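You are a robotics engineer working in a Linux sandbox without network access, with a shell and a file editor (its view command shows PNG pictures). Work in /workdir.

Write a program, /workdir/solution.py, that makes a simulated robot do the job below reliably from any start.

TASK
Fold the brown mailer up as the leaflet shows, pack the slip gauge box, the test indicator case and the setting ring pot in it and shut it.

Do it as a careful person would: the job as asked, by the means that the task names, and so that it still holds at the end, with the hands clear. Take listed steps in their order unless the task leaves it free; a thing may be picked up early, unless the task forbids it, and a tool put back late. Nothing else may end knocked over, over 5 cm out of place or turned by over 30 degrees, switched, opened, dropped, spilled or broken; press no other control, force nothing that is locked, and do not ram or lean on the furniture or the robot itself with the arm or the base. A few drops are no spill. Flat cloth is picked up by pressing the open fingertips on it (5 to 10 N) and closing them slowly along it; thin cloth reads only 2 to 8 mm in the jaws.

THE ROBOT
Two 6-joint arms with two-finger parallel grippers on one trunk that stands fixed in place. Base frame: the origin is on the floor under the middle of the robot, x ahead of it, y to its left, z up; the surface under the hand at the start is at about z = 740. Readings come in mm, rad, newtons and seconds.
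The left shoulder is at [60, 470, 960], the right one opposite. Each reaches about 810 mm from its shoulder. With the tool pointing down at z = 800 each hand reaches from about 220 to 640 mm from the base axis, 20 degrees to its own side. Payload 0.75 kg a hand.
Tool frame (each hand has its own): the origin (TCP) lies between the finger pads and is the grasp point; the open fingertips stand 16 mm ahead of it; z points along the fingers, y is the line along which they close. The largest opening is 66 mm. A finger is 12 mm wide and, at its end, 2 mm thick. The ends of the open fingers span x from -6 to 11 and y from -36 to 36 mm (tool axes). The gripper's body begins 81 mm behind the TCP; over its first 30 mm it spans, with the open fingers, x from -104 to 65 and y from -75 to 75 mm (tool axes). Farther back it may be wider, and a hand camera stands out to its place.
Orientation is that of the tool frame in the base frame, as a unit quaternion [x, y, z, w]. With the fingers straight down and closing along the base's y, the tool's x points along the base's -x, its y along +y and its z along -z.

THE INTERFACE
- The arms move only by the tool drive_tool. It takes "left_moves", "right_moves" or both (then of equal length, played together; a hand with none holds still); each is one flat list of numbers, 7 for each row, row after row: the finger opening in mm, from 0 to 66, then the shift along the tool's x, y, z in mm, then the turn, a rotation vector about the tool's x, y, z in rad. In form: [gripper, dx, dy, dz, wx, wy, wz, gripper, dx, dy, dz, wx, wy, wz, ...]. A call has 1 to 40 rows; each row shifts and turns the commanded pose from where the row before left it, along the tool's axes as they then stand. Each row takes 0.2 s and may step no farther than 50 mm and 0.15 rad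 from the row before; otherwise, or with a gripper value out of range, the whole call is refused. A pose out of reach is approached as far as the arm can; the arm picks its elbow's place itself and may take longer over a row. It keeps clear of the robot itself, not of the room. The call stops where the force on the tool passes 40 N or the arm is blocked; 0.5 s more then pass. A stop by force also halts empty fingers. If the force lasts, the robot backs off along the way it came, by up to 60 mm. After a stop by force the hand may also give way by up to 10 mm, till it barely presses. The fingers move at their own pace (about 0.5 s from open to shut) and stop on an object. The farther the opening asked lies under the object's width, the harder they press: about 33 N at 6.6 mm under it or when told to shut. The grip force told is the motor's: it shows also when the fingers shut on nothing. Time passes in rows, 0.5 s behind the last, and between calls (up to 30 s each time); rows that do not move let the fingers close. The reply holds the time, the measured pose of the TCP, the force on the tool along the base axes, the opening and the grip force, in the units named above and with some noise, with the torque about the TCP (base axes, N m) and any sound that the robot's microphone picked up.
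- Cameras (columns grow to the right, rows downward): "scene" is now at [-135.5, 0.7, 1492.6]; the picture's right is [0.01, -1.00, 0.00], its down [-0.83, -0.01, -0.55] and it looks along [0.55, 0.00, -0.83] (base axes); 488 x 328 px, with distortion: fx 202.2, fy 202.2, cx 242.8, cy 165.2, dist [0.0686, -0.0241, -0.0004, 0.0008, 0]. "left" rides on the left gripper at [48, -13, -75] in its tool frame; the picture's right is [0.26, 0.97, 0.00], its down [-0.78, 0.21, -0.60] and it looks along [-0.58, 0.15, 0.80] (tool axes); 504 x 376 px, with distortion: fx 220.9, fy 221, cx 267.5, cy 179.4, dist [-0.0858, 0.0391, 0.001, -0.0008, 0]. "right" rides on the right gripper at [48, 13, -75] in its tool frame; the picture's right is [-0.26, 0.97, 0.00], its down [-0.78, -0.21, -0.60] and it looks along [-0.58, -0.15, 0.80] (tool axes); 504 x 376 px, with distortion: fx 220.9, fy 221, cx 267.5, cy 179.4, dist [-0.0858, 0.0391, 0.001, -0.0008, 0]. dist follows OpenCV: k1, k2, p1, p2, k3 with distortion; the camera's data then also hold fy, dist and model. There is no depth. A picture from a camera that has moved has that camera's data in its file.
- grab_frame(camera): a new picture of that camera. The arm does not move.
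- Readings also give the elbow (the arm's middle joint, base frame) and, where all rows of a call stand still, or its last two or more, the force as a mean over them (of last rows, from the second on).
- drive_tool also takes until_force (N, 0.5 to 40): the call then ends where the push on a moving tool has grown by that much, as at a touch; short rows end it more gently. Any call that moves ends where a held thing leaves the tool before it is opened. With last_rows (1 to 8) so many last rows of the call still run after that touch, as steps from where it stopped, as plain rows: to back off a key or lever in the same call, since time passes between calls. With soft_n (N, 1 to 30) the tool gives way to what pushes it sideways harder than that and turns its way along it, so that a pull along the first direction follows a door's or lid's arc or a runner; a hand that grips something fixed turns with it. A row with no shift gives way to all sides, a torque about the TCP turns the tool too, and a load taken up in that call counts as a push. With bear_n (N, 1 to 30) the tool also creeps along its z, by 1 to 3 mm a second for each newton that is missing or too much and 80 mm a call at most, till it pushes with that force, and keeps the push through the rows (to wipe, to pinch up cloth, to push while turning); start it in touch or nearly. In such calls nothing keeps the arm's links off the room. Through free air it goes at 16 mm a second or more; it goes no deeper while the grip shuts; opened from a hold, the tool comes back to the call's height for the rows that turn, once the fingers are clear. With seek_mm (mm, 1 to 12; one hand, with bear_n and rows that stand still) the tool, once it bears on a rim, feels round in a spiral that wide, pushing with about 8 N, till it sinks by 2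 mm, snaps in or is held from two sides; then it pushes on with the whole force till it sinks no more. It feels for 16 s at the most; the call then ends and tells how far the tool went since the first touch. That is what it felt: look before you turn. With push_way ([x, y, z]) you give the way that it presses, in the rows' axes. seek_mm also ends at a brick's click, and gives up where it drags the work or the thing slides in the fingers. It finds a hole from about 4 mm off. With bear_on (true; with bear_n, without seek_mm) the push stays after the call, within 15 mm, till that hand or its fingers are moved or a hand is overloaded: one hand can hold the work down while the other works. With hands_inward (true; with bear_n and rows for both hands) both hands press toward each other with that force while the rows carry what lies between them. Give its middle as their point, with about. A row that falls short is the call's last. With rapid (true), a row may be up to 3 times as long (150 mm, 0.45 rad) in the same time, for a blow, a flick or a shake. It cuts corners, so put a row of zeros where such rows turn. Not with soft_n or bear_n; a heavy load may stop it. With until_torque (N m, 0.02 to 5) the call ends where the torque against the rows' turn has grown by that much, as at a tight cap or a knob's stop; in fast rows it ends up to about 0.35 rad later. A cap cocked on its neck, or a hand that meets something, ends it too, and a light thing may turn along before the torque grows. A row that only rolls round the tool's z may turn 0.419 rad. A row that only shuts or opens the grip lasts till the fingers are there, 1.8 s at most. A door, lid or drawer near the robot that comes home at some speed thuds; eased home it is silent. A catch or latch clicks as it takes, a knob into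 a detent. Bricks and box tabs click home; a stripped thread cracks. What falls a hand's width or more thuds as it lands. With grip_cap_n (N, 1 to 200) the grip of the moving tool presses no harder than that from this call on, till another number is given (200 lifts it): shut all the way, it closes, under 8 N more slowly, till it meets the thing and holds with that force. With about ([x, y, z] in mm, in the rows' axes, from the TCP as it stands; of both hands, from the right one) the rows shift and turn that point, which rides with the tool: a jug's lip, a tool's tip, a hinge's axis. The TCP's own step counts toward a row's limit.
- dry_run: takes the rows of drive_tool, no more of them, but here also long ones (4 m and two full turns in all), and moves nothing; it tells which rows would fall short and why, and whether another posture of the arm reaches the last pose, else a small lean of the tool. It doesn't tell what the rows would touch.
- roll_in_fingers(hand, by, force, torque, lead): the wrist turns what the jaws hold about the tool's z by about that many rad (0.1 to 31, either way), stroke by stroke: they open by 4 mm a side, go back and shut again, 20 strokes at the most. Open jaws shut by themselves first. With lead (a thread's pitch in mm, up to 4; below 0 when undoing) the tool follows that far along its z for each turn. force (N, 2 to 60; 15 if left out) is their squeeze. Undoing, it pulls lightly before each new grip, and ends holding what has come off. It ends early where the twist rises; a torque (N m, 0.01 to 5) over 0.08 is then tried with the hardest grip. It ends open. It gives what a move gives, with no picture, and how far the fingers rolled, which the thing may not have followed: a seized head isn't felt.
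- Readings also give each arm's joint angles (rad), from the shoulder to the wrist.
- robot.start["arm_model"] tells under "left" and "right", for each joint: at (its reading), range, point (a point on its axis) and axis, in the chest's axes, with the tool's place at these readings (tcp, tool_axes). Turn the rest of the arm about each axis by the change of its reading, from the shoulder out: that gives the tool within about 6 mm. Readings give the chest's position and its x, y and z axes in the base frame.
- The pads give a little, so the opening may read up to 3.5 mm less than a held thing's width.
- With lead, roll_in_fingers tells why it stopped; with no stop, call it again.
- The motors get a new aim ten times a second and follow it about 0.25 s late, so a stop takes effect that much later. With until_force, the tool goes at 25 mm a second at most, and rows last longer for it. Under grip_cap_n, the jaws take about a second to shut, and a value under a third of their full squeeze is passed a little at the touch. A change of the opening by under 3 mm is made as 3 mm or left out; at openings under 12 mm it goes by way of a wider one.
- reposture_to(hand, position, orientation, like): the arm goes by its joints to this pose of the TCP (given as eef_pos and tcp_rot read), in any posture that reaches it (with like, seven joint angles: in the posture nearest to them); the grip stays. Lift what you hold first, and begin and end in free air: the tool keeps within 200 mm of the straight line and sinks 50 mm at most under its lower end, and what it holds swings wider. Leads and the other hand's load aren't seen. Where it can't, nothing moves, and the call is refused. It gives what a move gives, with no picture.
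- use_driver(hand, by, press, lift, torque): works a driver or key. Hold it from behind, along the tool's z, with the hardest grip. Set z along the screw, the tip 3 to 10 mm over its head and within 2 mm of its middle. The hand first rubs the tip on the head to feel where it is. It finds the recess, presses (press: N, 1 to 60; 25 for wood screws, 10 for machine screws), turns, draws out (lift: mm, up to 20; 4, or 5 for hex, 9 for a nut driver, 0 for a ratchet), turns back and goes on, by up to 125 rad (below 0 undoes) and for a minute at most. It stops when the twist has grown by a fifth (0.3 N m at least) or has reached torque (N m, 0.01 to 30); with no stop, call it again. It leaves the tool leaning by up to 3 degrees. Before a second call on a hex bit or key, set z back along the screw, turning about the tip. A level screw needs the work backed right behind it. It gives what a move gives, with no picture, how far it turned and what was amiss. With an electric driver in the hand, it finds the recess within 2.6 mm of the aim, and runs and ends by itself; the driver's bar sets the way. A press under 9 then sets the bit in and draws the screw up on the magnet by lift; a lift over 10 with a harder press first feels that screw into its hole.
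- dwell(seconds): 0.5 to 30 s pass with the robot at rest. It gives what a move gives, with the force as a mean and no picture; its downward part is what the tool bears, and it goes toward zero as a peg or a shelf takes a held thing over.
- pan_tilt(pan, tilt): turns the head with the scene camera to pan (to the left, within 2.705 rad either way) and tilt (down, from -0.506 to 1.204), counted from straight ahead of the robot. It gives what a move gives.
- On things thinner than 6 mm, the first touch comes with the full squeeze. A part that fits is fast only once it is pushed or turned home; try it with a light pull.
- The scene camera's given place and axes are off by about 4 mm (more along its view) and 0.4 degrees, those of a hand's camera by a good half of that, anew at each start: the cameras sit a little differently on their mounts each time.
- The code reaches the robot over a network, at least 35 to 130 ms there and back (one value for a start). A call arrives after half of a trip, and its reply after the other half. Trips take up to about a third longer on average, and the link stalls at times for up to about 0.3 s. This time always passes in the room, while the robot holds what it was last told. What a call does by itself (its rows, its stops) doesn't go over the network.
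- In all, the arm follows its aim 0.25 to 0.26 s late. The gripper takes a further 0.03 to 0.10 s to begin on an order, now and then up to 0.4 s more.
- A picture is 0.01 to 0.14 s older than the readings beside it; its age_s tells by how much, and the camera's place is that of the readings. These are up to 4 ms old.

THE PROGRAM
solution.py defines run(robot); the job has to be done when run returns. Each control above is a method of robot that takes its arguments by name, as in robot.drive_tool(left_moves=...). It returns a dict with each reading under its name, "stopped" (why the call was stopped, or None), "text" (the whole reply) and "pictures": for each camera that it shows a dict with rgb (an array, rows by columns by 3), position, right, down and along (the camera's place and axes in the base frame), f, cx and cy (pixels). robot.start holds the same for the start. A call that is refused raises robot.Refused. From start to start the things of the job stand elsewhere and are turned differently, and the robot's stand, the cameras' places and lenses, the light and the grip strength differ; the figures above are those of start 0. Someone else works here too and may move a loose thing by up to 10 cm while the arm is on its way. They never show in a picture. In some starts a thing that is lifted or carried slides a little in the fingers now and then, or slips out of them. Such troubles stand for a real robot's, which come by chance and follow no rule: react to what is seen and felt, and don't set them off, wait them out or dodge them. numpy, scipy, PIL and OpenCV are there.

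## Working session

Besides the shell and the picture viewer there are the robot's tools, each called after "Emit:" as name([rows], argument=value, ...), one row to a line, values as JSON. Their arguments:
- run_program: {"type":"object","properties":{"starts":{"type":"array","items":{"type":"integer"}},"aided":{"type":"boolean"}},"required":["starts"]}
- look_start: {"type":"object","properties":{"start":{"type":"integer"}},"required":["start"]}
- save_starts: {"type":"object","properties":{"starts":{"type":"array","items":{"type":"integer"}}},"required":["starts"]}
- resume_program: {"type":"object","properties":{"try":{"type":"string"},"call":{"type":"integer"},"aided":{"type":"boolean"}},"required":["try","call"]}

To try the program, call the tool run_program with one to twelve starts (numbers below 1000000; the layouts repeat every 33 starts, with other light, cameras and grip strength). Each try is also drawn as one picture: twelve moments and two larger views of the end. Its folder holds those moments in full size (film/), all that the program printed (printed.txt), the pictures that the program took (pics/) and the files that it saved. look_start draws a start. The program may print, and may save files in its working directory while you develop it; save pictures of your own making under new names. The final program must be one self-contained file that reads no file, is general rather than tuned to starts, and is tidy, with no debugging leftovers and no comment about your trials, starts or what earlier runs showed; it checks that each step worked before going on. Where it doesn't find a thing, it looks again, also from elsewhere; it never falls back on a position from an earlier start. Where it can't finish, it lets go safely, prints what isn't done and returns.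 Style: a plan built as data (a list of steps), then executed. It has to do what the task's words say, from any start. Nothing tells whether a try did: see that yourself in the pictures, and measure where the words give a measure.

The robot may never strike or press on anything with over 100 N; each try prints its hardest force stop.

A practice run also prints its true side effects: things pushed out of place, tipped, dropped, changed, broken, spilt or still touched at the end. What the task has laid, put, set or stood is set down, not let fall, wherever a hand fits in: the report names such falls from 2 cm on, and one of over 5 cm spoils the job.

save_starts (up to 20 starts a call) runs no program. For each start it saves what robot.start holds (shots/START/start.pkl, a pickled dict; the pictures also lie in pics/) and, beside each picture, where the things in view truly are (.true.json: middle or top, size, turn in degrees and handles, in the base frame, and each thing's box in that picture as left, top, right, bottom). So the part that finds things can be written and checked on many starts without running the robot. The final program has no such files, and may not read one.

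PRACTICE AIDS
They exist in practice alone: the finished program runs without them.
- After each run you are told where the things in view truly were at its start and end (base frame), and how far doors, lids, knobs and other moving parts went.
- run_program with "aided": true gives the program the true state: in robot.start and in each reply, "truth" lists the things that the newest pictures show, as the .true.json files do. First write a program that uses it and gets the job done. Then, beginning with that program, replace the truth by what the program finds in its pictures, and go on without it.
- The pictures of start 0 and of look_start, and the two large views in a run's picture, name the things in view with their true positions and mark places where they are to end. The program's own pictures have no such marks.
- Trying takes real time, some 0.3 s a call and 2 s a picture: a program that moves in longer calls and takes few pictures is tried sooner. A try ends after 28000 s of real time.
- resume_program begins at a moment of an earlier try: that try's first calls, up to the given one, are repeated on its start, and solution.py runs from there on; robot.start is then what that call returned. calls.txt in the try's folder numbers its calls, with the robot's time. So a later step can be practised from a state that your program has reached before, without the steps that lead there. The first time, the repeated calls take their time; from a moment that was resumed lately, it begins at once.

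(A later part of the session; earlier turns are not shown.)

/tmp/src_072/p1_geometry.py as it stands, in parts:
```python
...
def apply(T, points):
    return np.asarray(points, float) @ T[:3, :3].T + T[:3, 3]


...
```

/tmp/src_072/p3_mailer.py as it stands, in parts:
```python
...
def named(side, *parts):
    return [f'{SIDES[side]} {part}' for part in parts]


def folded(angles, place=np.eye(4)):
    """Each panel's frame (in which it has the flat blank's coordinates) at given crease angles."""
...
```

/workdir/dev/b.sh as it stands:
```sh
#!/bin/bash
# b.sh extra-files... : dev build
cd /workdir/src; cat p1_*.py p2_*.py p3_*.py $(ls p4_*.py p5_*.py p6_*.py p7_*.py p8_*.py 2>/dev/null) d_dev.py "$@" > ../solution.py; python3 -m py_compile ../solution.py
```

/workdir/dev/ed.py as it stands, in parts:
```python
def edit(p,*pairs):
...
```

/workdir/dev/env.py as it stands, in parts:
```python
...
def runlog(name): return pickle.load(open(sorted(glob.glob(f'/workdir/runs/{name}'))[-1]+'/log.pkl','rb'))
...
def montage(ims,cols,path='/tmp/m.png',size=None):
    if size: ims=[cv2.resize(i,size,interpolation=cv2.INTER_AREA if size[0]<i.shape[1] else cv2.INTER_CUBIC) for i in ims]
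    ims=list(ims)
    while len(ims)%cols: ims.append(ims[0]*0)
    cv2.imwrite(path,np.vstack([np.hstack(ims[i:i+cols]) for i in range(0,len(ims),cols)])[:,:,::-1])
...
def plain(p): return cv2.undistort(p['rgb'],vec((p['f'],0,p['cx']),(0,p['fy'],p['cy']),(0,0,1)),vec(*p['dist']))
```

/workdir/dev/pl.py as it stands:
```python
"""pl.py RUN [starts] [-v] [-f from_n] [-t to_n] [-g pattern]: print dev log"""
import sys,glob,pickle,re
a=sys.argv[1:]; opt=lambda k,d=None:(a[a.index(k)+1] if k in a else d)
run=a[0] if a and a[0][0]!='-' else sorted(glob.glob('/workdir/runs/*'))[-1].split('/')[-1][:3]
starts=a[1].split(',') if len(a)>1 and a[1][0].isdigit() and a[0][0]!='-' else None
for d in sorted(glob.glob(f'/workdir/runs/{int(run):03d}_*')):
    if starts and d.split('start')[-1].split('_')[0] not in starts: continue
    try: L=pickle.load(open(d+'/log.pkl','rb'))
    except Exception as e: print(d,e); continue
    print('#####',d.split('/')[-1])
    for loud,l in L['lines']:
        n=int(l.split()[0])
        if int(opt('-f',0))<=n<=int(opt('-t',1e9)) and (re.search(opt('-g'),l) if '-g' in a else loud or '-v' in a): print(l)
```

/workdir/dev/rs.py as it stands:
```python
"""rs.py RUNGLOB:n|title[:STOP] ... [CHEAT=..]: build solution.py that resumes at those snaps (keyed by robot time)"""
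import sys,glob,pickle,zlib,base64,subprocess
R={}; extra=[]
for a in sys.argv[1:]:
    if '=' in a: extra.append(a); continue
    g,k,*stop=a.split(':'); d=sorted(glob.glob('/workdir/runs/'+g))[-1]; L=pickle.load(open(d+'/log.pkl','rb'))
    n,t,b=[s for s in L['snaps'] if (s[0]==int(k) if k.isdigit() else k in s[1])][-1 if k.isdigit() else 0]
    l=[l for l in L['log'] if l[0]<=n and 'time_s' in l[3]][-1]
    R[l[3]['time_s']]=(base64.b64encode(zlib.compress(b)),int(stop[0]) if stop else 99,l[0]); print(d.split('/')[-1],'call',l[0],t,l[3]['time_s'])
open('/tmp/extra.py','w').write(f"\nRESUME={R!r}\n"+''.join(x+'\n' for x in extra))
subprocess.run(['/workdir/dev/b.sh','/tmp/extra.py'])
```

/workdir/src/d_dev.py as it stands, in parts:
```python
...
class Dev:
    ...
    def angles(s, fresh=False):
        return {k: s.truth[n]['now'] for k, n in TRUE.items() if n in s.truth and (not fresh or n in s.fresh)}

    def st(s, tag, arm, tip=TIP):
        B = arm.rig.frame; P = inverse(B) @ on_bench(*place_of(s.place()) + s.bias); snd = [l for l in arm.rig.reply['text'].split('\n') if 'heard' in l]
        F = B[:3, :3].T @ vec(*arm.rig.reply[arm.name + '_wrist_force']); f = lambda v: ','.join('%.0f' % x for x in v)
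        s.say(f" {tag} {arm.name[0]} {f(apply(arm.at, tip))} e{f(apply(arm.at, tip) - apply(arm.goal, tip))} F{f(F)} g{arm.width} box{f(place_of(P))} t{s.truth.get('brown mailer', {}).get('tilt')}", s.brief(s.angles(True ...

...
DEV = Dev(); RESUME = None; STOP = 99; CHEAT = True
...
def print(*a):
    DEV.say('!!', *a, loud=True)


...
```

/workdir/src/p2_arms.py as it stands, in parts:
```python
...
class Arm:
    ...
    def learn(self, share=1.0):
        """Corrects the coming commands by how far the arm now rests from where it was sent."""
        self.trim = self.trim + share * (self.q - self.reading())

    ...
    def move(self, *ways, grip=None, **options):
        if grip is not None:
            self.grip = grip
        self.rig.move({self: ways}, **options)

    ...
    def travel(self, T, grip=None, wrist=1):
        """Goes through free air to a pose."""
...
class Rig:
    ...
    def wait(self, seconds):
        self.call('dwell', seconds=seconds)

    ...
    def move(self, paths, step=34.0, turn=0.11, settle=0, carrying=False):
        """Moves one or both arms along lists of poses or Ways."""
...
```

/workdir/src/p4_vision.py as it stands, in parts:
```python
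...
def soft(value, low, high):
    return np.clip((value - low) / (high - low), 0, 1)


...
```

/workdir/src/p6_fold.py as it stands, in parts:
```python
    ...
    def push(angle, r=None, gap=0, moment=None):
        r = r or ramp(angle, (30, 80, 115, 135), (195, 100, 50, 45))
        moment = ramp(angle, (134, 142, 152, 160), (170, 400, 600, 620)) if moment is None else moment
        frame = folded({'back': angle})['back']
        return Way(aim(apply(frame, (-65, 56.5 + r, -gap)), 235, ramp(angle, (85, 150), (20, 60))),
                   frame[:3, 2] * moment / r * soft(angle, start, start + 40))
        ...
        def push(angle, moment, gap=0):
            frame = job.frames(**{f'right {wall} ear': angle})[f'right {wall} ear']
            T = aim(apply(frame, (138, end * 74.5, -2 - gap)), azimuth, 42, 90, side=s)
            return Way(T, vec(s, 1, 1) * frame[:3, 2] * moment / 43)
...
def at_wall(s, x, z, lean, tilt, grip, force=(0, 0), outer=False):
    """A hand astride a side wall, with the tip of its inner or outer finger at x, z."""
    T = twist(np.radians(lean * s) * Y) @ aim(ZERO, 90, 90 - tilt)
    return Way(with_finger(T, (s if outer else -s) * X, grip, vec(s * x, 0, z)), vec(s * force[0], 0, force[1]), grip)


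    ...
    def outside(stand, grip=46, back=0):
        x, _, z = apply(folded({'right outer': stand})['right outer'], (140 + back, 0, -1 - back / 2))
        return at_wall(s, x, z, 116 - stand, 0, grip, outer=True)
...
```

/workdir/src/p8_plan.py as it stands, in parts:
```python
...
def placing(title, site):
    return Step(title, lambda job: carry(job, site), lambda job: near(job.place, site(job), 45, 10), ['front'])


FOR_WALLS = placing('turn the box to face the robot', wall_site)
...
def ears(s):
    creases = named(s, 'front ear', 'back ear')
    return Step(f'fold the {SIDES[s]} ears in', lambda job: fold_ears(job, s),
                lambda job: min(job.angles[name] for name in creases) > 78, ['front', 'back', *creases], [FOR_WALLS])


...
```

```bash
cd /workdir; python3 dev/pl.py 73 -v | cut -c1-200; python3 dev/pl.py 74 -v | cut -c1-200
```

```text
##### 073_start28
346 == roll the left wall and lock it  t=590
350  front r 53,-55,14 e0,2,-2 F2,-1,2 g2.2 box-2,1,-0 t0 F=89 B=91 lfe=90 rfe=90 rbe=90 ro=90 rt=80 ri=99
354  carried r 54,-56,15 e1,1,-2 F1,-1,0 g2.2 box-2,-0,0 t0 F=89 B=91 lfe=90 rfe=90 rbe=90 ro=90 rt=80 ri=99
357  stood l -82,10,64 e-2,10,11 F-5,-3,9 g45.7 box4,2,-3 t0 F=90 lfe=90 lbe=89 lo=80 lt=52 li=36 rfe=90 ro=90 rt=80 ri=99
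358  rolled l -73,9,58 e9,9,27 F-5,-4,20 g39.2 box4,2,-3 t0 F=90 lfe=90 lbe=90 lo=90 lt=57 li=36 rfe=90 ro=90 rt=80 ri=99
358 !! roll the left wall and lock it: the inner wall has caught on an ear
358  trouble l -73,9,58 e9,9,27 F-5,-4,20 g39.2 box4,2,-3 t0 F=90 lfe=90 lbe=90 lo=90 lt=57 li=36 rfe=90 ro=90 rt=80 ri=99
358  trouble r 57,-55,13 e4,1,-4 F-2,3,11 g2.2 box4,2,-3 t0 F=90 lfe=90 lbe=90 lo=90 lt=57 li=36 rfe=90 ro=90 rt=80 ri=99
373 look [404.9 -92.9 -91.1] err [ 1.2 -0.7  0.4] [96. 98. 85.] F=90 B=91 lfe=90 lbe=90 lo=51 lt=52 li=36 rfe=90 rbe=90 ro=90 rt=80 ri=99 | err lfe=4
373 == roll the left wall and lock it 1 t=631
377  front r 53,-54,15 e1,3,-1 F2,-2,1 g2.2 box-2,2,-0 t0 F=89 B=91 lfe=90 li=36 rfe=90 ro=90 rt=80 ri=99
381  carried r 53,-57,16 e0,-0,-1 F2,-2,2 g2.2 box-2,-1,-1 t1 F=89 B=91 lfe=90 rfe=90 ro=90 rt=80 ri=99
384  stood l -84,11,64 e-4,11,11 F-6,-2,7 g45.7 box3,2,-3 t0 F=90 lfe=90 lo=80 lt=52 li=36 rfe=90 ro=90 rt=80 ri=99
385  rolled l -74,9,58 e9,9,27 F-5,-4,21 g39.2 box3,2,-3 t0 F=90 lfe=90 lo=90 lt=57 li=36 rfe=90 ro=90 rt=80 ri=99
385 !! roll the left wall and lock it: the inner wall has caught on an ear
385  trouble l -74,9,58 e9,9,27 F-5,-4,21 g39.2 box3,2,-3 t0 F=90 lfe=90 lo=90 lt=57 li=36 rfe=90 ro=90 rt=80 ri=99
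385  trouble r 56,-55,14 e3,1,-2 F-3,2,11 g2.2 box3,2,-3 t0 F=90 lfe=90 lo=90 lt=57 li=36 rfe=90 ro=90 rt=80 ri=99
400 look [404.4 -91.9 -91.6] err [ 0.6 -0.8 -0. ] [97. 95. 85.] F=90 B=91 lfe=90 lbe=90 lo=51 lt=52 li=36 rfe=90 rbe=90 ro=90 rt=80 ri=99 | err 
400 == roll the left wall and lock it 2 t=673
404  front r 53,-53,15 e1,3,-0 F2,-2,2 g2.2 box-2,2,0 t0 F=89 B=91 lfe=90 li=36 rfe=90 ro=90 rt=80 ri=99
408  carried r 53,-56,16 e-0,1,-0 F1,-2,0 g2.2 box-3,-0,-1 t1 F=89 B=91 lfe=90 rfe=90 ro=90 rt=80 ri=99
411  stood l -83,11,64 e-3,11,11 F-5,-2,9 g45.4 box3,3,-3 t0 F=89 lfe=90 lo=82 lt=52 li=36 rfe=90 ro=90 rt=80 ri=99
412  rolled l -75,10,58 e7,10,27 F-8,-5,22 g38.5 box3,3,-3 t0 F=89 lfe=90 lo=90 lt=57 li=36 rfe=90 ro=90 rt=80 ri=99
412 !! roll the left wall and lock it: the inner wall has caught on an ear
412  trouble l -75,10,58 e7,10,27 F-8,-5,22 g38.5 box3,3,-3 t0 F=89 lfe=90 lo=90 lt=57 li=36 rfe=90 ro=90 rt=80 ri=99
412  trouble r 56,-55,15 e3,2,-2 F-1,3,14 g2.2 box3,3,-3 t0 F=89 lfe=90 lo=90 lt=57 li=36 rfe=90 ro=90 rt=80 ri=99
427 look [403.9 -92.1 -91.1] err [ 1.1 -1.   0.4] [97. 98. 88.] F=89 B=91 lfe=90 lbe=90 lo=51 lt=52 li=36 rfe=90 rbe=90 ro=90 rt=80 ri=99 | err lfe=4
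429 !! Stopped (roll the left wall and lock it). Not done: roll the left wall and lock it; bring the box to the middle; pack the slip gauge box; pack the test indicator case; pack the setting ring pot
429 real 1154 s, cpu 2 s, pics 24
##### 074_start6
202 == stand the back wall up  t=319
207  hold l -180,-15,8 e-4,-0,5 F3,-4,28 g0.0 box1,-2,-1 t0 
208  under r -67,236,73 e-2,-2,-0 F3,0,2 g0.0 box1,-2,-1 t0 
209  130 r -63,21,40 e2,-7,2 F3,2,7 g0.0 box1,-2,-1 t0 F=40 B=136
210  146 r -65,16,36 e0,-4,8 F13,11,21 g0.0 box1,-2,-1 t0 F=40 B=142 lbe=-8
211  146 r -65,14,32 e0,-6,4 F2,6,15 g0.0 box1,-2,-1 t0 F=40 B=147 lbe=-23
212  149 r -65,13,31 e0,-6,5 F7,9,19 g0.0 box1,-2,-1 t0 F=40 B=148 lbe=-27
213  152 r -65,12,30 e0,-5,6 F4,7,18 g0.0 box1,-2,-1 t0 F=40 B=150 lbe=-31
214  155 r -65,11,29 e0,-5,7 F8,9,22 g0.0 box1,-2,-1 t0 F=40 B=151 lbe=-36
215  155 r -65,9,25 e0,-7,3 F-1,3,15 g0.0 box1,-2,-1 t0 F=40 B=157 lbe=-57
216  157 r -65,8,22 e0,-8,2 F1,3,14 g0.0 box1,-2,-1 t0 F=40 B=160 lbe=-68
216  157 r -65,8,22 e0,-8,2 F1,3,14 g0.0 box1,-2,-1 t0 F=40 B=160 lbe=-68
216  157 r -65,8,22 e0,-8,2 F1,3,14 g0.0 box1,-2,-1 t0 F=40 B=160 lbe=-68
216  157 r -65,8,22 e0,-8,2 F1,3,14 g0.0 box1,-2,-1 t0 F=40 B=160 lbe=-68
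216  157 r -65,8,22 e0,-8,2 F1,3,14 g0.0 box1,-2,-1 t0 F=40 B=160 lbe=-68
216  157 r -65,8,22 e0,-8,2 F1,3,14 g0.0 box1,-2,-1 t0 F=40 B=160 lbe=-68
216  157 r -65,8,22 e0,-8,2 F1,3,14 g0.0 box1,-2,-1 t0 F=40 B=160 lbe=-68
216  157 r -65,8,22 e0,-8,2 F1,3,14 g0.0 box1,-2,-1 t0 F=40 B=160 lbe=-68
216  157 r -65,8,22 e0,-8,2 F1,3,14 g0.0 box1,-2,-1 t0 F=40 B=160 lbe=-68
216  157 r -65,8,22 e0,-8,2 F1,3,14 g0.0 box1,-2,-1 t0 F=40 B=160 lbe=-68
216  157 r -65,8,22 e0,-8,2 F1,3,14 g0.0 box1,-2,-1 t0 F=40 B=160 lbe=-68
216  157 r -65,8,22 e0,-8,2 F1,3,14 g0.0 box1,-2,-1 t0 F=40 B=160 lbe=-68
216  157 r -65,8,22 e0,-8,2 F1,3,14 g0.0 box1,-2,-1 t0 F=40 B=160 lbe=-68
216  157 r -65,8,22 e0,-8,2 F1,3,14 g0.0 box1,-2,-1 t0 F=40 B=160 lbe=-68
216  157 r -65,8,22 e0,-8,2 F1,3,14 g0.0 box1,-2,-1 t0 F=40 B=160 lbe=-68
216  157 r -65,8,22 e0,-8,2 F1,3,14 g0.0 box1,-2,-1 t0 F=40 B=160 lbe=-68
216  157 r -65,8,22 e0,-8,2 F1,3,14 g0.0 box1,-2,-1 t0 F=40 B=160 lbe=-68
216  157 r -65,8,22 e0,-8,2 F1,3,14 g0.0 box1,-2,-1 t0 F=40 B=160 lbe=-68
217  held r -65,7,21 e0,-8,0 F2,5,14 g0.0 box1,-2,-1 t0 F=40 B=162 lbe=-77
225 look [ 396.6  -40.9 -160.3] err [ 3.4 -1.3 -0.2] [94. 94. 81.] F=40 B=99 lbe=-44 rbe=-44 | err 
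225 !! The mailer is folded, packed and shut.
225 real 406 s, cpu 1 s, pics 4
```

```bash
cd /workdir; cat > /tmp/e.py <<'E'
import sys; sys.path.insert(0,'/workdir/dev'); from ed import edit
edit('p6', ('    def outside(stand, grip=46, back=0):', 'def roll_wall'), '''    def outside(stand, r=34, gap=0):
        x, _, z = apply(folded({'right outer': stand})['right outer'], (98.3 + r, 0, -gap))
        return at_wall(s, x, z, 116 - stand, 20 * soft(stand, 65, 90), 64, outer=True)
    arm.travel(outside(start, 90, 26).pose, 64)
    arm.move(outside(start, 50, 9), outside(start, 34, 7))
    arm.learn()
    DEV.st('outside', arm)  #dev
    arm.move(*map(outside, np.linspace(start, 90, 6)), step=20)
    DEV.st('stood', arm)  #dev
    arm.move(*(at_wall(s, 100, z, lean, 25, grip, outer=True)
               for z, lean, grip in ((35, 24, 50), (33, 14, 42), (26, 4, 38))), step=3, turn=0.04)
    DEV.st('rolled', arm)  #dev


''',
'''    for _ in range(24):     # the ears bear on the side walls and give way only slowly
        DEV.st('%d' % angle, arm)  #dev
        if angle < top and arm.felt < 24:
            angle = min(angle + 3, top)
            arm.move(push(angle))
        elif angle < top or (arm.at - arm.goal)[2, 3] > 6:
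            job.rig.wait(1.5)
''', '''    for _ in range(16):     # the ears bear on the side walls and give way only slowly
        if angle < top and arm.felt < 24:
            angle = min(angle + 3, top)
            arm.move(push(angle))
        elif angle < top or (arm.at - arm.goal)[2, 3] > 6:
            job.rig.wait(1.5)
''', "start, top = job.angles['back'], 157", "start, top = job.angles['back'], 156")
edit('p8', "['front', 'back', *named(s, 'outer', 'top', 'inner')], [FOR_WALLS, ears(s)], 3)", "['front', 'back', *named(s, 'outer', 'top', 'inner')], [FOR_WALLS, ears(s)], TRIES)  #dev")
edit('p8', "def placing(", "TRIES = 3  #dev\ndef placing(")
E
python3 /tmp/e.py; sed -i 's/^TRIES = 3/TRIES = 1/' src/p8_plan.py; python3 dev/rs.py 072_start28:349:1 072_start3:'left wall':1;  sed -i 's/^TRIES = 1/TRIES = 3/' src/p8_plan.py
```

```text
072_start28 call 346 roll the left wall and lock it 589.9
072_start3 call 313 roll the left wall and lock it 549.1
```

Emit:
resume_program(try="072_start28", call=346, aided=true)

```text
start 28: the program ran to its end; ended at 637 s after 30 calls; force stops 0; side effects: parcel tray was pushed out of place; picture: runs/075_start28/film.png
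truly, at the start (base frame, mm): brown mailer middle [389.0, -111.0, 741.0], turned -93.0 degrees; slip gauge box middle [415.0, 173.0, 754.0], turned 168.0 degrees; brown mailer inside top [393.0, -111.0, 743.0], turned -93.0 degrees; test indicator case middle [437.0, 250.0, 754.0], turned 159.0 degrees; setting ring pot middle [458.0, 326.0, 754.0], turned 164.0 degrees; outgoing tray middle [437.0, 250.0, 747.0], turned 164.0 degrees; brown mailer front wall middle [307.0, -106.0, 741.0], turned to -0.0 degrees (shut 90.0, open 0.0); brown mailer left front ear middle [315.0, 13.0, 741.0], turned to -0.0 degrees (shut 90.0, open 0.0); brown mailer left inner wall middle [400.0, 73.0, 741.0], turned to 0.0 degrees (shut 90.0, open 0.0); red banana plug middle [602.0, 295.0, 746.0], turned -90.0 degrees; brown mailer left outer wall middle [397.0, 14.0, 741.0], turned to -0.0 degrees (shut 90.0, open 0.0); red banana plug middle [602.0, 335.0, 746.0], turned -90.0 degrees; brown mailer left wall top middle [399.0, 44.0, 741.0], turned to 0.0 degrees (shut 90.0, open 0.0); yellow banana plug middle [602.0, 380.0, 746.0], turned -90.0 degrees; brown mailer right front ear middle [301.0, -226.0, 741.0], turned to -0.0 degrees (shut 90.0, open 0.0); yellow banana plug middle [602.0, 420.0, 746.0], turned -90.0 degrees
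truly, at the end (base frame, mm): brown mailer middle [404.0, -94.0, 741.0], turned -90.0 degrees; slip gauge box middle [396.0, 331.0, 754.0], turned -175.0 degrees; brown mailer inside top [408.0, -94.0, 743.0], turned -90.0 degrees; test indicator case middle [395.0, 411.0, 754.0], turned 176.0 degrees; setting ring pot middle [393.0, 489.0, 754.0], turned -179.0 degrees; brown mailer left lid wing middle [460.0, 12.0, 851.0], turned to 0.1 degrees (shut 90.0, open 0.0); brown mailer right lid wing middle [459.0, -200.0, 851.0], turned to -0.1 degrees (shut 90.0, open 0.0); brown mailer tuck flap middle [458.0, -94.0, 927.0], turned to 1.2 degrees (shut 90.0, open 0.0); brown mailer left inner wall middle [405.0, 23.0, 807.0], turned to 62.9 degrees (shut 90.0, open 0.0); brown mailer right wall top middle [404.0, -189.0, 795.0], turned to 80.0 degrees (shut 90.0, open 0.0); brown mailer left wall top middle [405.0, 40.0, 785.0], turned to 20.6 degrees (shut 90.0, open 0.0); brown mailer lid middle [459.0, -94.0, 849.0], turned to -0.2 degrees (shut 90.0, open 0.0); brown mailer right front ear middle [372.0, -189.0, 767.0], turned to 89.5 degrees (shut 90.0, open 0.0); brown mailer right inner wall middle [404.0, -185.0, 770.0], turned to 99.1 degrees (shut 90.0, open 0.0); brown mailer right outer wall middle [404.0, -192.0, 768.0], turned to 89.6 degrees (shut 90.0, open 0.0); brown mailer left front ear middle [373.0, 0.0, 767.0], turned to 92.0 degrees (shut 90.0, open 0.0)
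truly, parts that move: brown mailer front wall turns from 90 (shut) to 0 (open) degrees: -0 at the start, -0 to 91.5 on the way, 90.1 at the end; brown mailer left front ear turns from 90 (shut) to 0 (open) degrees: -0 at the start, -0 to 122 on the way, 92 at the end; brown mailer left inner wall turns from 90 (shut) to 0 (open) degrees: 0 at the start, 0 to 117.2 on the way, 62.9 at the end; brown mailer left outer wall turns from 90 (shut) to 0 (open) degrees: -0 at the start, -0 to 81 on the way, 49.9 at the end; brown mailer left wall top turns from 90 (shut) to 0 (open) degrees: 0 at the start, 0 to 51.7 on the way, 20.6 at the end; brown mailer right front ear turns from 90 (shut) to 0 (open) degrees: -0 at the start, -0 to 89.5 on the way, 89.5 at the end; brown mailer left lid wing turns from 90 (shut) to 0 (open) degrees: 0.1 at the start, 0.1 to 0.1 on the way, 0.1 at the end; brown mailer right lid wing turns from 90 (shut) to 0 (open) degrees: -0.1 at the start, -0.1 to -0.1 on the way, -0.1 at the end
```

```bash
cd /workdir; python3 dev/pl.py 75 -v | cut -c1-200
```

```text
##### 075_start28
346 == roll the left wall and lock it  t=590
350  front r 53,-55,13 e1,2,-2 F2,-1,1 g2.2 box-2,1,-0 t0 F=89 B=91 lfe=90 rfe=90 ro=90 rt=80 ri=99
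354  carried r 53,-56,15 e1,0,-1 F1,-1,1 g2.2 box-2,-0,-1 t1 F=89 B=91 lfe=90 rfe=90 ro=90 rt=80 ri=99
357  outside l -113,0,52 e1,0,0 F-0,-2,2 g65.9 box-1,-1,-1 t0 F=89 B=91 lfe=90 lo=50 lt=52 li=36 rfe=90 ro=90 rt=80 ri=99
358  stood l -75,2,48 e-4,2,-1 F-4,-2,1 g65.9 box-1,-1,-1 t0 F=89 B=91 lfe=90 lo=81 lt=52 li=36 rfe=90 ro=90 rt=80 ri=99
359  rolled l -82,6,35 e-1,6,8 F-7,-2,7 g46.8 box2,-0,-2 t0 F=92 B=91 lfe=122 lo=77 li=117 rfe=90 ro=90 rt=80 ri=99
359 !! roll the left wall and lock it: the inner wall has caught on an ear
359  trouble l -82,6,35 e-1,6,8 F-7,-2,7 g46.8 box2,-0,-2 t0 F=92 B=91 lfe=122 lo=77 li=117 rfe=90 ro=90 rt=80 ri=99
359  trouble r 56,-56,13 e4,1,-4 F-3,2,11 g2.2 box2,-0,-2 t0 F=92 B=91 lfe=122 lo=77 li=117 rfe=90 ro=90 rt=80 ri=99
374 look [403.4 -91.9 -90.3] err [ 1.6 -0.8  0.3] [96. 98. 90.] F=90 B=91 lfe=92 lbe=89 lo=50 lt=21 li=63 rfe=90 rbe=90 ro=90 rt=80 ri=99 | err 
376 !! Stopped (roll the left wall and lock it). Not done: roll the left wall and lock it; bring the box to the middle; pack the slip gauge box; pack the test indicator case; pack the setting ring pot
376 real 79 s, cpu 1 s, pics 8
```

```bash
cd /workdir; cat > /tmp/e.py <<'E'
import sys; sys.path.insert(0,'/workdir/dev'); from ed import edit
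edit('p6', "20 * soft(stand, 65, 90), 64, outer=True)", "20 * soft(stand, 65, 90), 64, (-7 * soft(stand, start, 90), 0), True)",
'''    arm.move(*map(outside, np.linspace(start, 90, 6)), step=20)
''','''    arm.move(*map(outside, np.linspace(start, 90, 6)), step=20, settle=2)
''',
"at_wall(s, 100, z, lean, 25, grip, outer=True)\n               for z, lean, grip in ((35, 24, 50), (33, 14, 42), (26, 4, 38))), step=3, turn=0.04)",
"at_wall(s, 100, z, lean, 25, grip, (-push, 0), True)\n               for z, lean, grip, push in ((35, 24, 54, 7), (33, 14, 46, 7), (26, 4, 42, 5))), step=3, turn=0.04)")
E
python3 /tmp/e.py; sed -i 's/^TRIES = 3/TRIES = 1/' src/p8_plan.py; python3 dev/rs.py 072_start28:349:1 072_start3:'left wall':1;  sed -i 's/^TRIES = 1/TRIES = 3/' src/p8_plan.py
```

```text
072_start28 call 346 roll the left wall and lock it 589.9
072_start3 call 313 roll the left wall and lock it 549.1
```

Emit:
resume_program(try="072_start28", call=346, aided=true)

```text
start 28: the program ran to its end; ended at 644 s after 31 calls; force stops 0; side effects: parcel tray was pushed out of place; picture: runs/076_start28/film.png
truly, at the start (base frame, mm): brown mailer middle [389.0, -111.0, 741.0], turned -93.0 degrees; slip gauge box middle [415.0, 173.0, 754.0], turned 168.0 degrees; brown mailer inside top [393.0, -111.0, 743.0], turned -93.0 degrees; test indicator case middle [437.0, 250.0, 754.0], turned 159.0 degrees; setting ring pot middle [458.0, 326.0, 754.0], turned 164.0 degrees; outgoing tray middle [437.0, 250.0, 747.0], turned 164.0 degrees; brown mailer front wall middle [307.0, -106.0, 741.0], turned to -0.0 degrees (shut 90.0, open 0.0); brown mailer left front ear middle [315.0, 13.0, 741.0], turned to -0.0 degrees (shut 90.0, open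 0.0); brown mailer left inner wall middle [400.0, 73.0, 741.0], turned to 0.0 degrees (shut 90.0, open 0.0); red banana plug middle [602.0, 295.0, 746.0], turned -90.0 degrees; brown mailer left outer wall middle [397.0, 14.0, 741.0], turned to -0.0 degrees (shut 90.0, open 0.0); red banana plug middle [602.0, 335.0, 746.0], turned -90.0 degrees; brown mailer left wall top middle [399.0, 44.0, 741.0], turned to 0.0 degrees (shut 90.0, open 0.0); yellow banana plug middle [602.0, 380.0, 746.0], turned -90.0 degrees; brown mailer right front ear middle [301.0, -226.0, 741.0], turned to -0.0 degrees (shut 90.0, open 0.0); yellow banana plug middle [602.0, 420.0, 746.0], turned -90.0 degrees
truly, at the end (base frame, mm): brown mailer middle [408.0, -86.0, 741.0], turned -90.0 degrees; slip gauge box middle [396.0, 331.0, 754.0], turned -175.0 degrees; brown mailer inside top [412.0, -86.0, 743.0], turned -90.0 degrees; test indicator case middle [395.0, 411.0, 754.0], turned 176.0 degrees; setting ring pot middle [393.0, 489.0, 754.0], turned -179.0 degrees; brown mailer left lid wing middle [463.0, 21.0, 851.0], turned to 0.1 degrees (shut 90.0, open 0.0); brown mailer right lid wing middle [463.0, -192.0, 851.0], turned to -0.1 degrees (shut 90.0, open 0.0); brown mailer tuck flap middle [461.0, -86.0, 927.0], turned to 1.2 degrees (shut 90.0, open 0.0); brown mailer left wall top middle [408.0, 9.0, 795.0], turned to 79.9 degrees (shut 90.0, open 0.0); brown mailer right wall top middle [408.0, -181.0, 795.0], turned to 80.0 degrees (shut 90.0, open 0.0); brown mailer lid middle [463.0, -86.0, 849.0], turned to 0.1 degrees (shut 90.0, open 0.0); brown mailer right front ear middle [377.0, -181.0, 767.0], turned to 89.5 degrees (shut 90.0, open 0.0); brown mailer left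 inner wall middle [408.0, 6.0, 770.0], turned to 99.2 degrees (shut 90.0, open 0.0); brown mailer left outer wall middle [408.0, 13.0, 768.0], turned to 89.6 degrees (shut 90.0, open 0.0); brown mailer right inner wall middle [408.0, -177.0, 770.0], turned to 99.1 degrees (shut 90.0, open 0.0); brown mailer right outer wall middle [408.0, -184.0, 768.0], turned to 89.6 degrees (shut 90.0, open 0.0)
truly, parts that move: brown mailer front wall turns from 90 (shut) to 0 (open) degrees: -0 at the start, -0 to 89.9 on the way, 89.9 at the end; brown mailer left front ear turns from 90 (shut) to 0 (open) degrees: -0 at the start, -0 to 90 on the way, 89.5 at the end; brown mailer left inner wall turns from 90 (shut) to 0 (open) degrees: 0 at the start, 0 to 110.4 on the way, 99.2 at the end; brown mailer left outer wall turns from 90 (shut) to 0 (open) degrees: -0 at the start, -0 to 90.5 on the way, 89.6 at the end; brown mailer left wall top turns from 90 (shut) to 0 (open) degrees: 0 at the start, 0 to 94.7 on the way, 79.9 at the end; brown mailer right front ear turns from 90 (shut) to 0 (open) degrees: -0 at the start, -0 to 89.5 on the way, 89.5 at the end; brown mailer left lid wing turns from 90 (shut) to 0 (open) degrees: 0.1 at the start, 0.1 to 0.1 on the way, 0.1 at the end; brown mailer right lid wing turns from 90 (shut) to 0 (open) degrees: -0.1 at the start, -0.1 to -0.1 on the way, -0.1 at the end
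```

```bash
cd /workdir; python3 dev/pl.py 76 -v | cut -c1-200
```

```text
##### 076_start28
346 == roll the left wall and lock it  t=590
350  front r 53,-55,13 e1,2,-2 F2,-1,1 g2.2 box-2,1,-0 t0 F=89 B=91 lfe=90 rfe=90 ro=90 rt=80 ri=99
354  carried r 53,-56,15 e1,0,-1 F1,-1,1 g2.2 box-2,-0,-1 t1 F=89 B=91 lfe=90 rfe=90 ro=90 rt=80 ri=99
357  outside l -112,0,52 e1,0,1 F-0,-2,2 g65.9 box-1,-1,-1 t0 F=89 B=91 lfe=90 lo=50 lt=52 li=36 rfe=90 ro=90 rt=80 ri=99
358  stood l -68,-3,52 e3,-3,2 F-9,-2,2 g65.9 box1,-0,-2 t0 F=89 B=91 lfe=90 lo=90 lt=52 li=36 rfe=90 ro=90 rt=80 ri=99
359  rolled l -74,-1,32 e5,-1,5 F-6,-1,3 g42.5 box3,1,-2 t0 F=89 B=91 lfe=90 lo=90 lt=78 li=50 rfe=90 ro=90 rt=80 ri=99
361  low l -81,1,11 e-0,1,1 F1,-0,2 g30.2 box4,2,-3 t0 F=89 B=91 lfe=90 lo=89 lt=95 li=62 rfe=90 ro=90 rt=80 ri=99
362  rock l -88,4,11 e-5,4,1 F1,1,-2 g8.6 box6,3,-4 t0 F=89 B=91 lfe=90 lo=90 lt=70 li=110 rfe=90 ro=90 rt=80 ri=99
363  rock l -91,-1,11 e5,-1,0 F3,2,10 g9.0 box4,1,-2 t0 F=89 B=91 lfe=90 lo=90 lt=73 li=107 rfe=90 ro=90 rt=80 ri=99
364  rock l -91,-3,10 e1,-3,-1 F6,4,5 g8.6 box3,-0,-1 t0 F=89 B=91 lfe=90 lo=90 lt=73 li=107 rfe=90 ro=90 rt=80 ri=99
365  rock l -92,-5,10 e4,-5,-1 F0,-1,10 g9.0 box2,-1,-1 t0 F=89 B=91 lfe=90 lo=90 lt=80 li=100 rfe=90 ro=90 rt=80 ri=99 heard: click, click
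366  rock l -92,-4,10 e-0,-4,-1 F3,2,-1 g8.3 box2,-1,-1 t0 F=90 B=91 lfe=90 lo=90 lt=80 li=100 rfe=90 ro=90 rt=80 ri=99
377 look [407.6 -83.6 -90. ] err [ 1.9 -0.5  0.5] [95. 97. 91.] F=90 B=91 lfe=90 lbe=89 lo=90 lt=80 li=99 rfe=90 rbe=90 ro=90 rt=80 ri=99 | err lt=3
377 !! The mailer is folded, packed and shut.
377 real 102 s, cpu 1 s, pics 5
```

```bash
cd /workdir; cat > /tmp/a.py <<'E'
exec(open('/workdir/dev/env.py').read())
ims=[]
for r in ('072_start26','072_start31','072_start11'):
    L=runlog(r); I=L['items']
    print([(i[0],i[1][:4]) for i in I])
    ims+=[plain(L['pics'][I[k][0]]) for k in (0,1,-1)]+[plain(L['pics'][I[-1][0]+2])]
montage(ims,4)
E
python3 /tmp/a.py
```

```text
[(99, 'slip'), (100, 'slip'), (106, 'test'), (107, 'test'), (113, 'sett'), (114, 'sett')]
[(106, 'slip'), (107, 'slip'), (114, 'slip'), (115, 'slip'), (121, 'test'), (122, 'test'), (128, 'sett'), (129, 'sett')]
[(93, 'slip'), (94, 'slip'), (105, 'test'), (106, 'test'), (112, 'sett'), (113, 'sett')]
```

View /tmp/m.png

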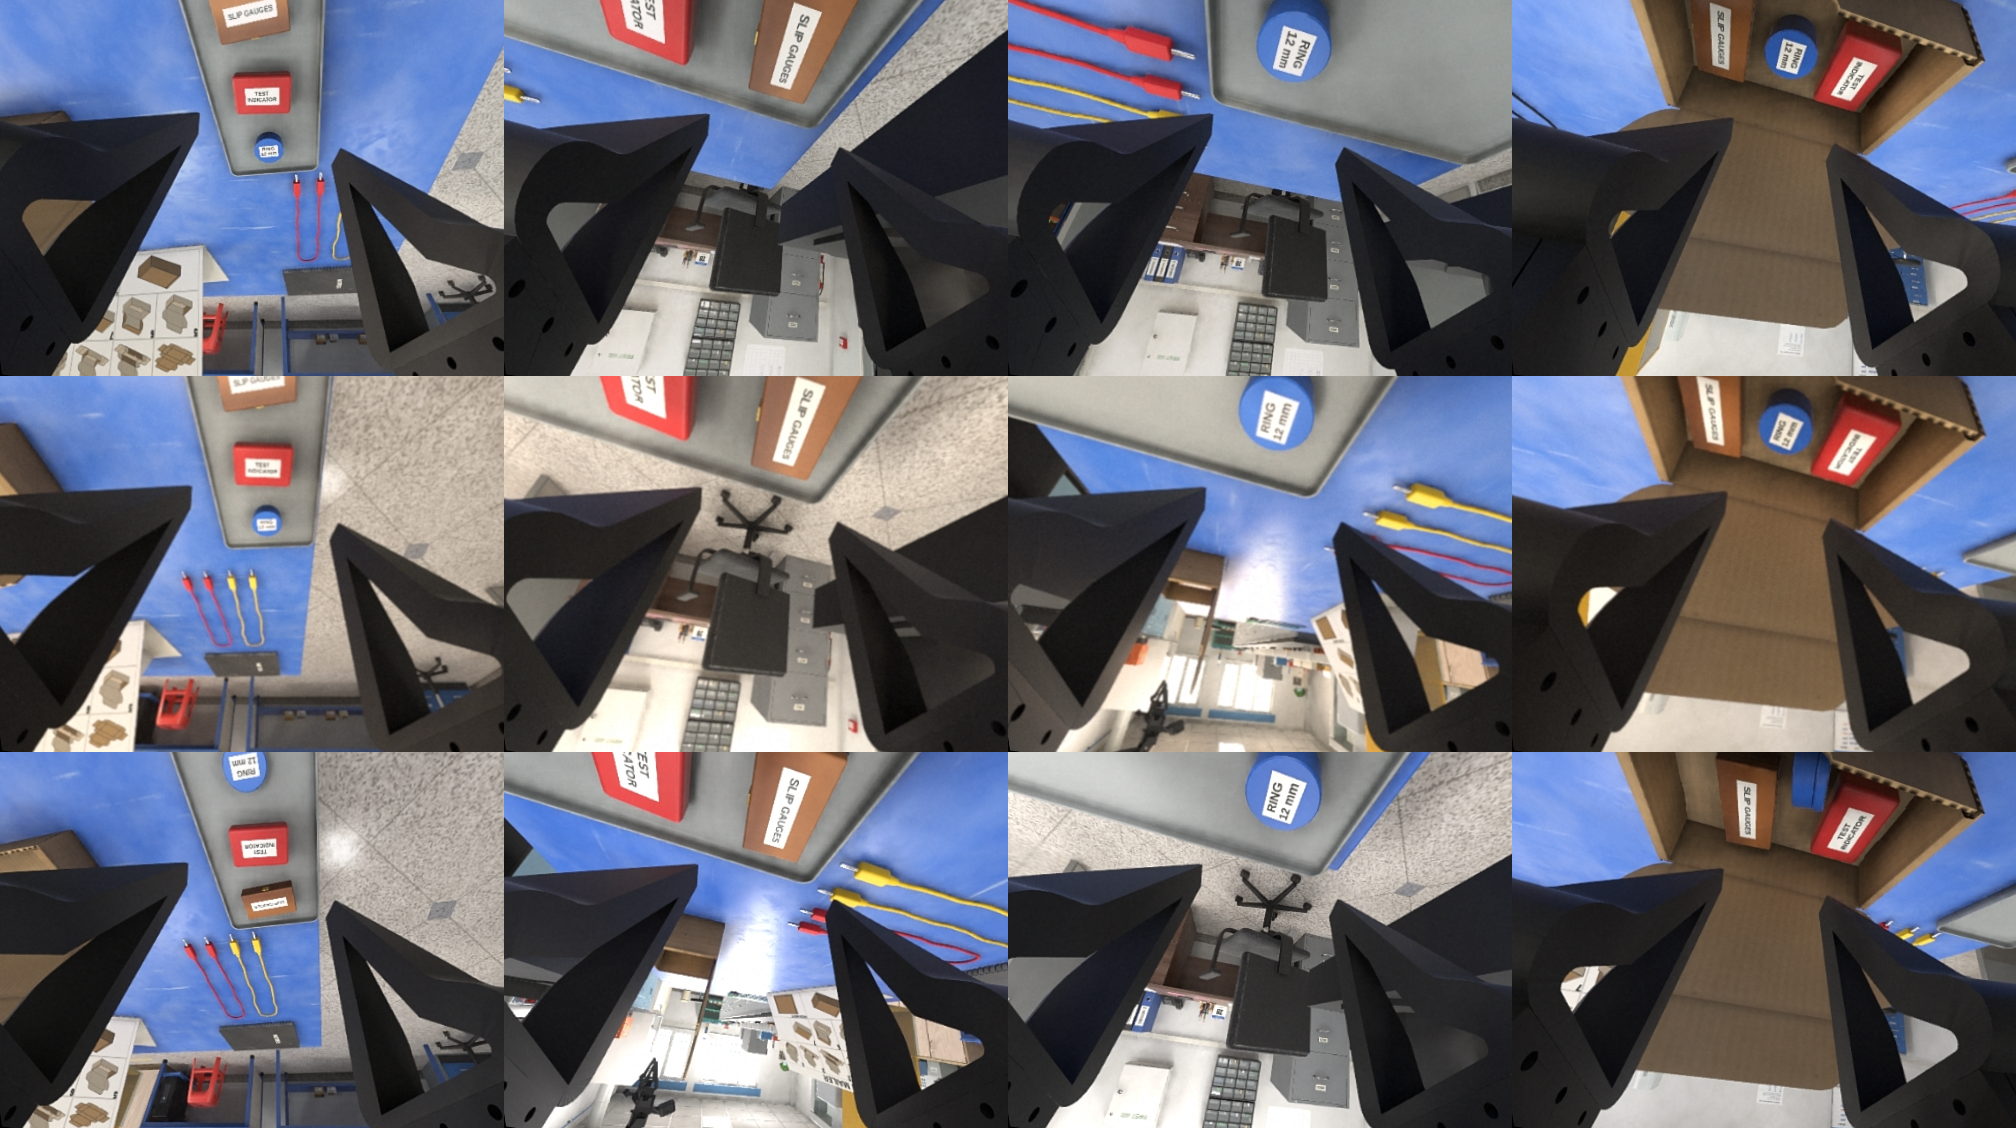

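```bash
cd /workdir; python3 dev/pl.py 72 11 -v -f 360 -t 470 | sed -E 's/ [lr](fe|be|o|t|i)=[-0-9]+//g' | cut -c1-200; python3 dev/pl.py 72 31 -v -f 400 -t 490 | sed -E 's/ [lr](fe|be|o|t|i)=[-0-9]+//g' | cut -c1-200
```

```text
##### 072_start11
363 look [395.6 -15.4 -90.2] err [ 3.5 -3.1 -0.2] [93. 95. 93.] F=90 B=90 | err 
363 == pack the slip gauge box  t=606
373  grip l -328,67,11 e-0,-1,-2 F-1,-3,2 g41.4 box-3,-3,0 t0
378  down l 53,5,22 e1,2,6 F-4,-2,4 g41.4 box19,-1,-3 t0 F=90 B=90
381 item [29.6 12.  13. ] 5.0 0
387 look [397.6 -36.5 -92.3] err [ 3.4 -2.3  0.7] [93. 96. 99.] F=90 B=90 | err 
387 == bring the box to the middle  t=643
391  front l -49,-57,14 e3,-0,-1 F-3,-1,2 g1.8 box-2,-3,-1 t0 F=90 B=90
395  carried l -52,-58,16 e1,-1,-1 F-3,-2,-0 g1.8 box-5,-3,-0 t1 F=90 B=90
404 look [395.2 -12.8 -90.3] err [ 4.  -2.5 -0.2] [93. 84. 94.] F=90 B=90 | err
404 == pack the test indicator case  t=667
414  grip l -326,-12,11 e1,-0,-3 F-1,-1,3 g45.4 box-3,-4,0 t0 F=90 B=90
419  down l -50,2,17 e0,-1,1 F1,0,0 g45.4 box-3,-4,0 t0 F=90 B=90
422 item [-51.   1.  13.] 1.0 0
428 look [394.3 -12.2 -90.4] err [ 3.2 -2.9  0.7] [93. 95. 94.] F=90 B=90 | err 
428 == pack the setting ring pot  t=704
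438  grip l -326,-90,11 e0,-1,-3 F-2,-2,3 g40.3 box-3,-3,-1 t0 F=90 B=90
443  down l 8,2,29 e6,5,18 F-5,-3,14 g40.3 box-3,-3,-1 t0 F=90 B=90
446 item [ -7. -33.  24.] -19.0 86
452 look [394.6 -12.3 -90.4] err [ 3.5 -3.   0.7] [93. 95. 95.] F=90 B=90 | err 
452 == crease the tuck flap  t=743
457  hold l -76,54,116 e-1,-2,1 F1,-0,9 g1.8 box-3,-3,-1 t0 F=90 B=90
461  p92 r 6,46,163 e1,2,-1 F2,1,1 g1.8 box-3,-3,-2 t0 B=89 L=2 T=89
##### 072_start31
406 look [394.9 -13.9 -90.1] err [-0.8  0.1  0. ] [92. 99. 80.] F=90 B=90 | err 
406 == pack the slip gauge box  t=675
416  grip l -376,-81,12 e-1,-1,-1 F-0,-1,3 g41.2 box0,1,-0 t0 F=90 B=90
417 !! pack the slip gauge box: stopped in row 3 (left hand): the held thing left the tool
417  trouble l -375,-81,103 e0,0,0 F-0,-0,-3 g0.0 box0,1,-0 t0 F=90 B=90
417  trouble r 547,-66,280 e0,0,0 F-1,2,1 g66.0 box0,1,-0 t0 F=90 B=90
431 look [394.8 -14.1 -90.1] err [-0.9 -0.1 -0. ] [90. 99. 81.] F=90 B=90 | err 
431 == pack the slip gauge box 1 t=713
441  grip l -376,-71,13 e0,1,-0 F-1,-1,4 g41.2 box-0,1,0 t0 F=90 B=90
446  down l 53,4,18 e1,1,2 F-5,-2,2 g41.2 box-0,1,-1 t0 F=90 B=90
449 item [53.  3. 13.] 0.0 0
455 look [394.5 -14.6 -89.9] err [-1.3 -0.6  0.1] [89. 98. 80.] F=90 B=90 | err 
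455 == pack the test indicator case  t=752
465  grip l -378,0,12 e-1,-1,-2 F-1,-2,2 g45.2 box-1,1,-0 t0 F=90 B=90
470  down l -48,4,17 e1,1,1 F0,0,1 g45.2 box-1,1,-0 t0 F=90 B=90
473 item [-50.   2.  13.] 0.0 0
479 look [394.7 -14.8 -90. ] err [-1.1 -0.7  0.1] [91. 99. 81.] F=90 B=90 | err 
479 == pack the setting ring pot  t=791
489  grip l -377,80,14 e-1,1,0 F-0,-1,3 g40.8 box-1,1,-0 t0
```

```bash
cd /workdir; cat dev/coll.py | head -60
```

```text
import os; _d=os.path.dirname(os.path.abspath(__file__))
for _f in ('base.py','bot.py','model.py'): exec(open(_d+'/'+_f).read())
from scipy.ndimage import distance_transform_edt as edt, map_coordinates
from scipy.spatial import cKDTree
SD={}
for n,(_,_,_,P) in PAN.items():
    im=np.zeros((900,900),np.uint8); cv2.fillPoly(im,[np.round((A(P)+450)*16).astype(np.int32)],1,shift=4); SD[n]=edt(im==0)
def loft(a,b,st=5):
    (x0,x1,y0,y1,z0),(X0,X1,Y0,Y1,z1)=a,b; out=[]; n=int(abs(z1-z0)/st)+1
    for i,t in enumerate(np.linspace(0,1,n+1)):
        xa,xb,ya,yb,z=A(a)*(1-t)+A(b)*t
        X,Y=np.meshgrid(np.linspace(xa,xb,int(abs(xb-xa)/st)+2),np.linspace(ya,yb,int(abs(yb-ya)/st)+2)); m=np.ones(X.shape,bool)
        if 0<i<n: m[1:-1,1:-1]=0
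        out.append(np.c_[X[m],Y[m],0*X[m]+z])
    return np.vstack(out)
FING=np.vstack([loft((-2,8,0,2,16),(-21,16,2,22,-32),3),loft((-21,16,2,22,-32),(-29,19,4,26,-55)),loft((-29,19,4,26,-55),(-30,20,4,30,-81))])
BODY={'rail':loft((-38,29,-75,75,-81),(-38,29,-75,75,-105),7),'block':loft((-104,0,-26,26,-100),(-104,0,-26,26,-160),7),'cam':loft((29,65,-30,30,-72),(29,65,-30,30,-111),7),'body':loft((-35,35,-40,40,-105),(-35,35,-40,40,-225),8)}
def parts(g,skip=12):
    F=FING[FING[:,2]<16-skip]
    return dict(BODY,fp=F+[0,g/2,0],fm=(F+[0,g/2,0])*[1,-1,1])
B0=pose(Rz(D(-90)),[385,-20,740])
def clear(T,g,ang,skip=12,B=B0,other=None,ign=(),BT=np.eye(4)):
    """min clearance of the gripper (box frame) -> sorted [(d,part,what)]"""
    F=frames(ang); out=[]
    for k,P in parts(g,skip).items():
        W=app(T,P); best=(W[:,2].min(),k,'table'); Wb=app(B,W)
        ds=np.hypot(np.maximum(Wb[:,0]-178,0),np.maximum(Wb[:,2]-865,0)).min(); best=min(best,(ds,k,'stand'))
        for n in PAN:
            if n in ign: continue
            Q=app(inv(BT@F[n]),W); d=np.hypot(map_coordinates(SD[n],[Q[:,1]+450,Q[:,0]+450],order=0,mode='nearest'),np.maximum(np.abs(Q[:,2]-1.5)-1.5,0)).min()
            best=min(best,(d,k,n))
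        if other is not None: best=min(best,(other.query(W)[0].min(),k,'other'))
        out.append(best)
    return sorted(out)
def cloud(T,g): return cKDTree(app(T,np.vstack(list(parts(g,0).values()))))
def reach(h,T,B=B0):
    q=ik(h,B@T)
    if q is None: return -1,None
    return min((q-QLO).min(),(QHI-q).min(),q[2]-0.8,q[4]-0.1),q
def show(tag,h,T,g,ang,**k):
    c=clear(T,g,ang,**k); m,q=reach(h,T,k.get('B',B0))
    print(f"{tag:10s} m={m:.2f} q={None if q is None else np.round(q,1).tolist()}",' '.join(f'{p}/{w}={d:.0f}' for d,p,w in c[:3]))
exec(open(_d+'/lib2.py').read())
def touch(ang,names,u,R,g=0,tip=TIP):
    F=frames(ang)[names[0]]; T=pose(R,app(F,[*u,0])-R@tip); P=np.vstack(list(parts(g,-1).values())); Q=app(inv(F)@T,P)
    ins=np.zeros(len(Q),bool)
    for n in names: ins|=map_coordinates(SD[n],[Q[:,1]+450,Q[:,0]+450],order=0,mode='nearest')==0
    ins&=Q[:,2]<40
    k=np.argmax(np.where(ins,Q[:,2],-1e9)); return sh(T,-Q[k,2]*F[:3,2]),Q[k]
def search(h,p,angs,azs,els,rolls=range(-150,151,30),g=0,n=5,B=B0,skip=25,ign=(),mm=0.15,**k):
    res=[]
    for az in azs:
      for el in els:
        for roll in rolls:
          T=aim(p,az,el,roll); m,q=reach(h,T,B)
          if m<mm: continue
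          c=min(min(x for x in clear(T,g,a,B=B,skip=skip,ign=ign,**k) if x[2]!='table' or x[1][0]!='f') for a in angs); res.append((round(c[0]),az,el,roll,round(float(m),2),'/'.join(c[1:])))
    print(h,p,*sorted(res)[::-1][:n],sep='\n  ')
```

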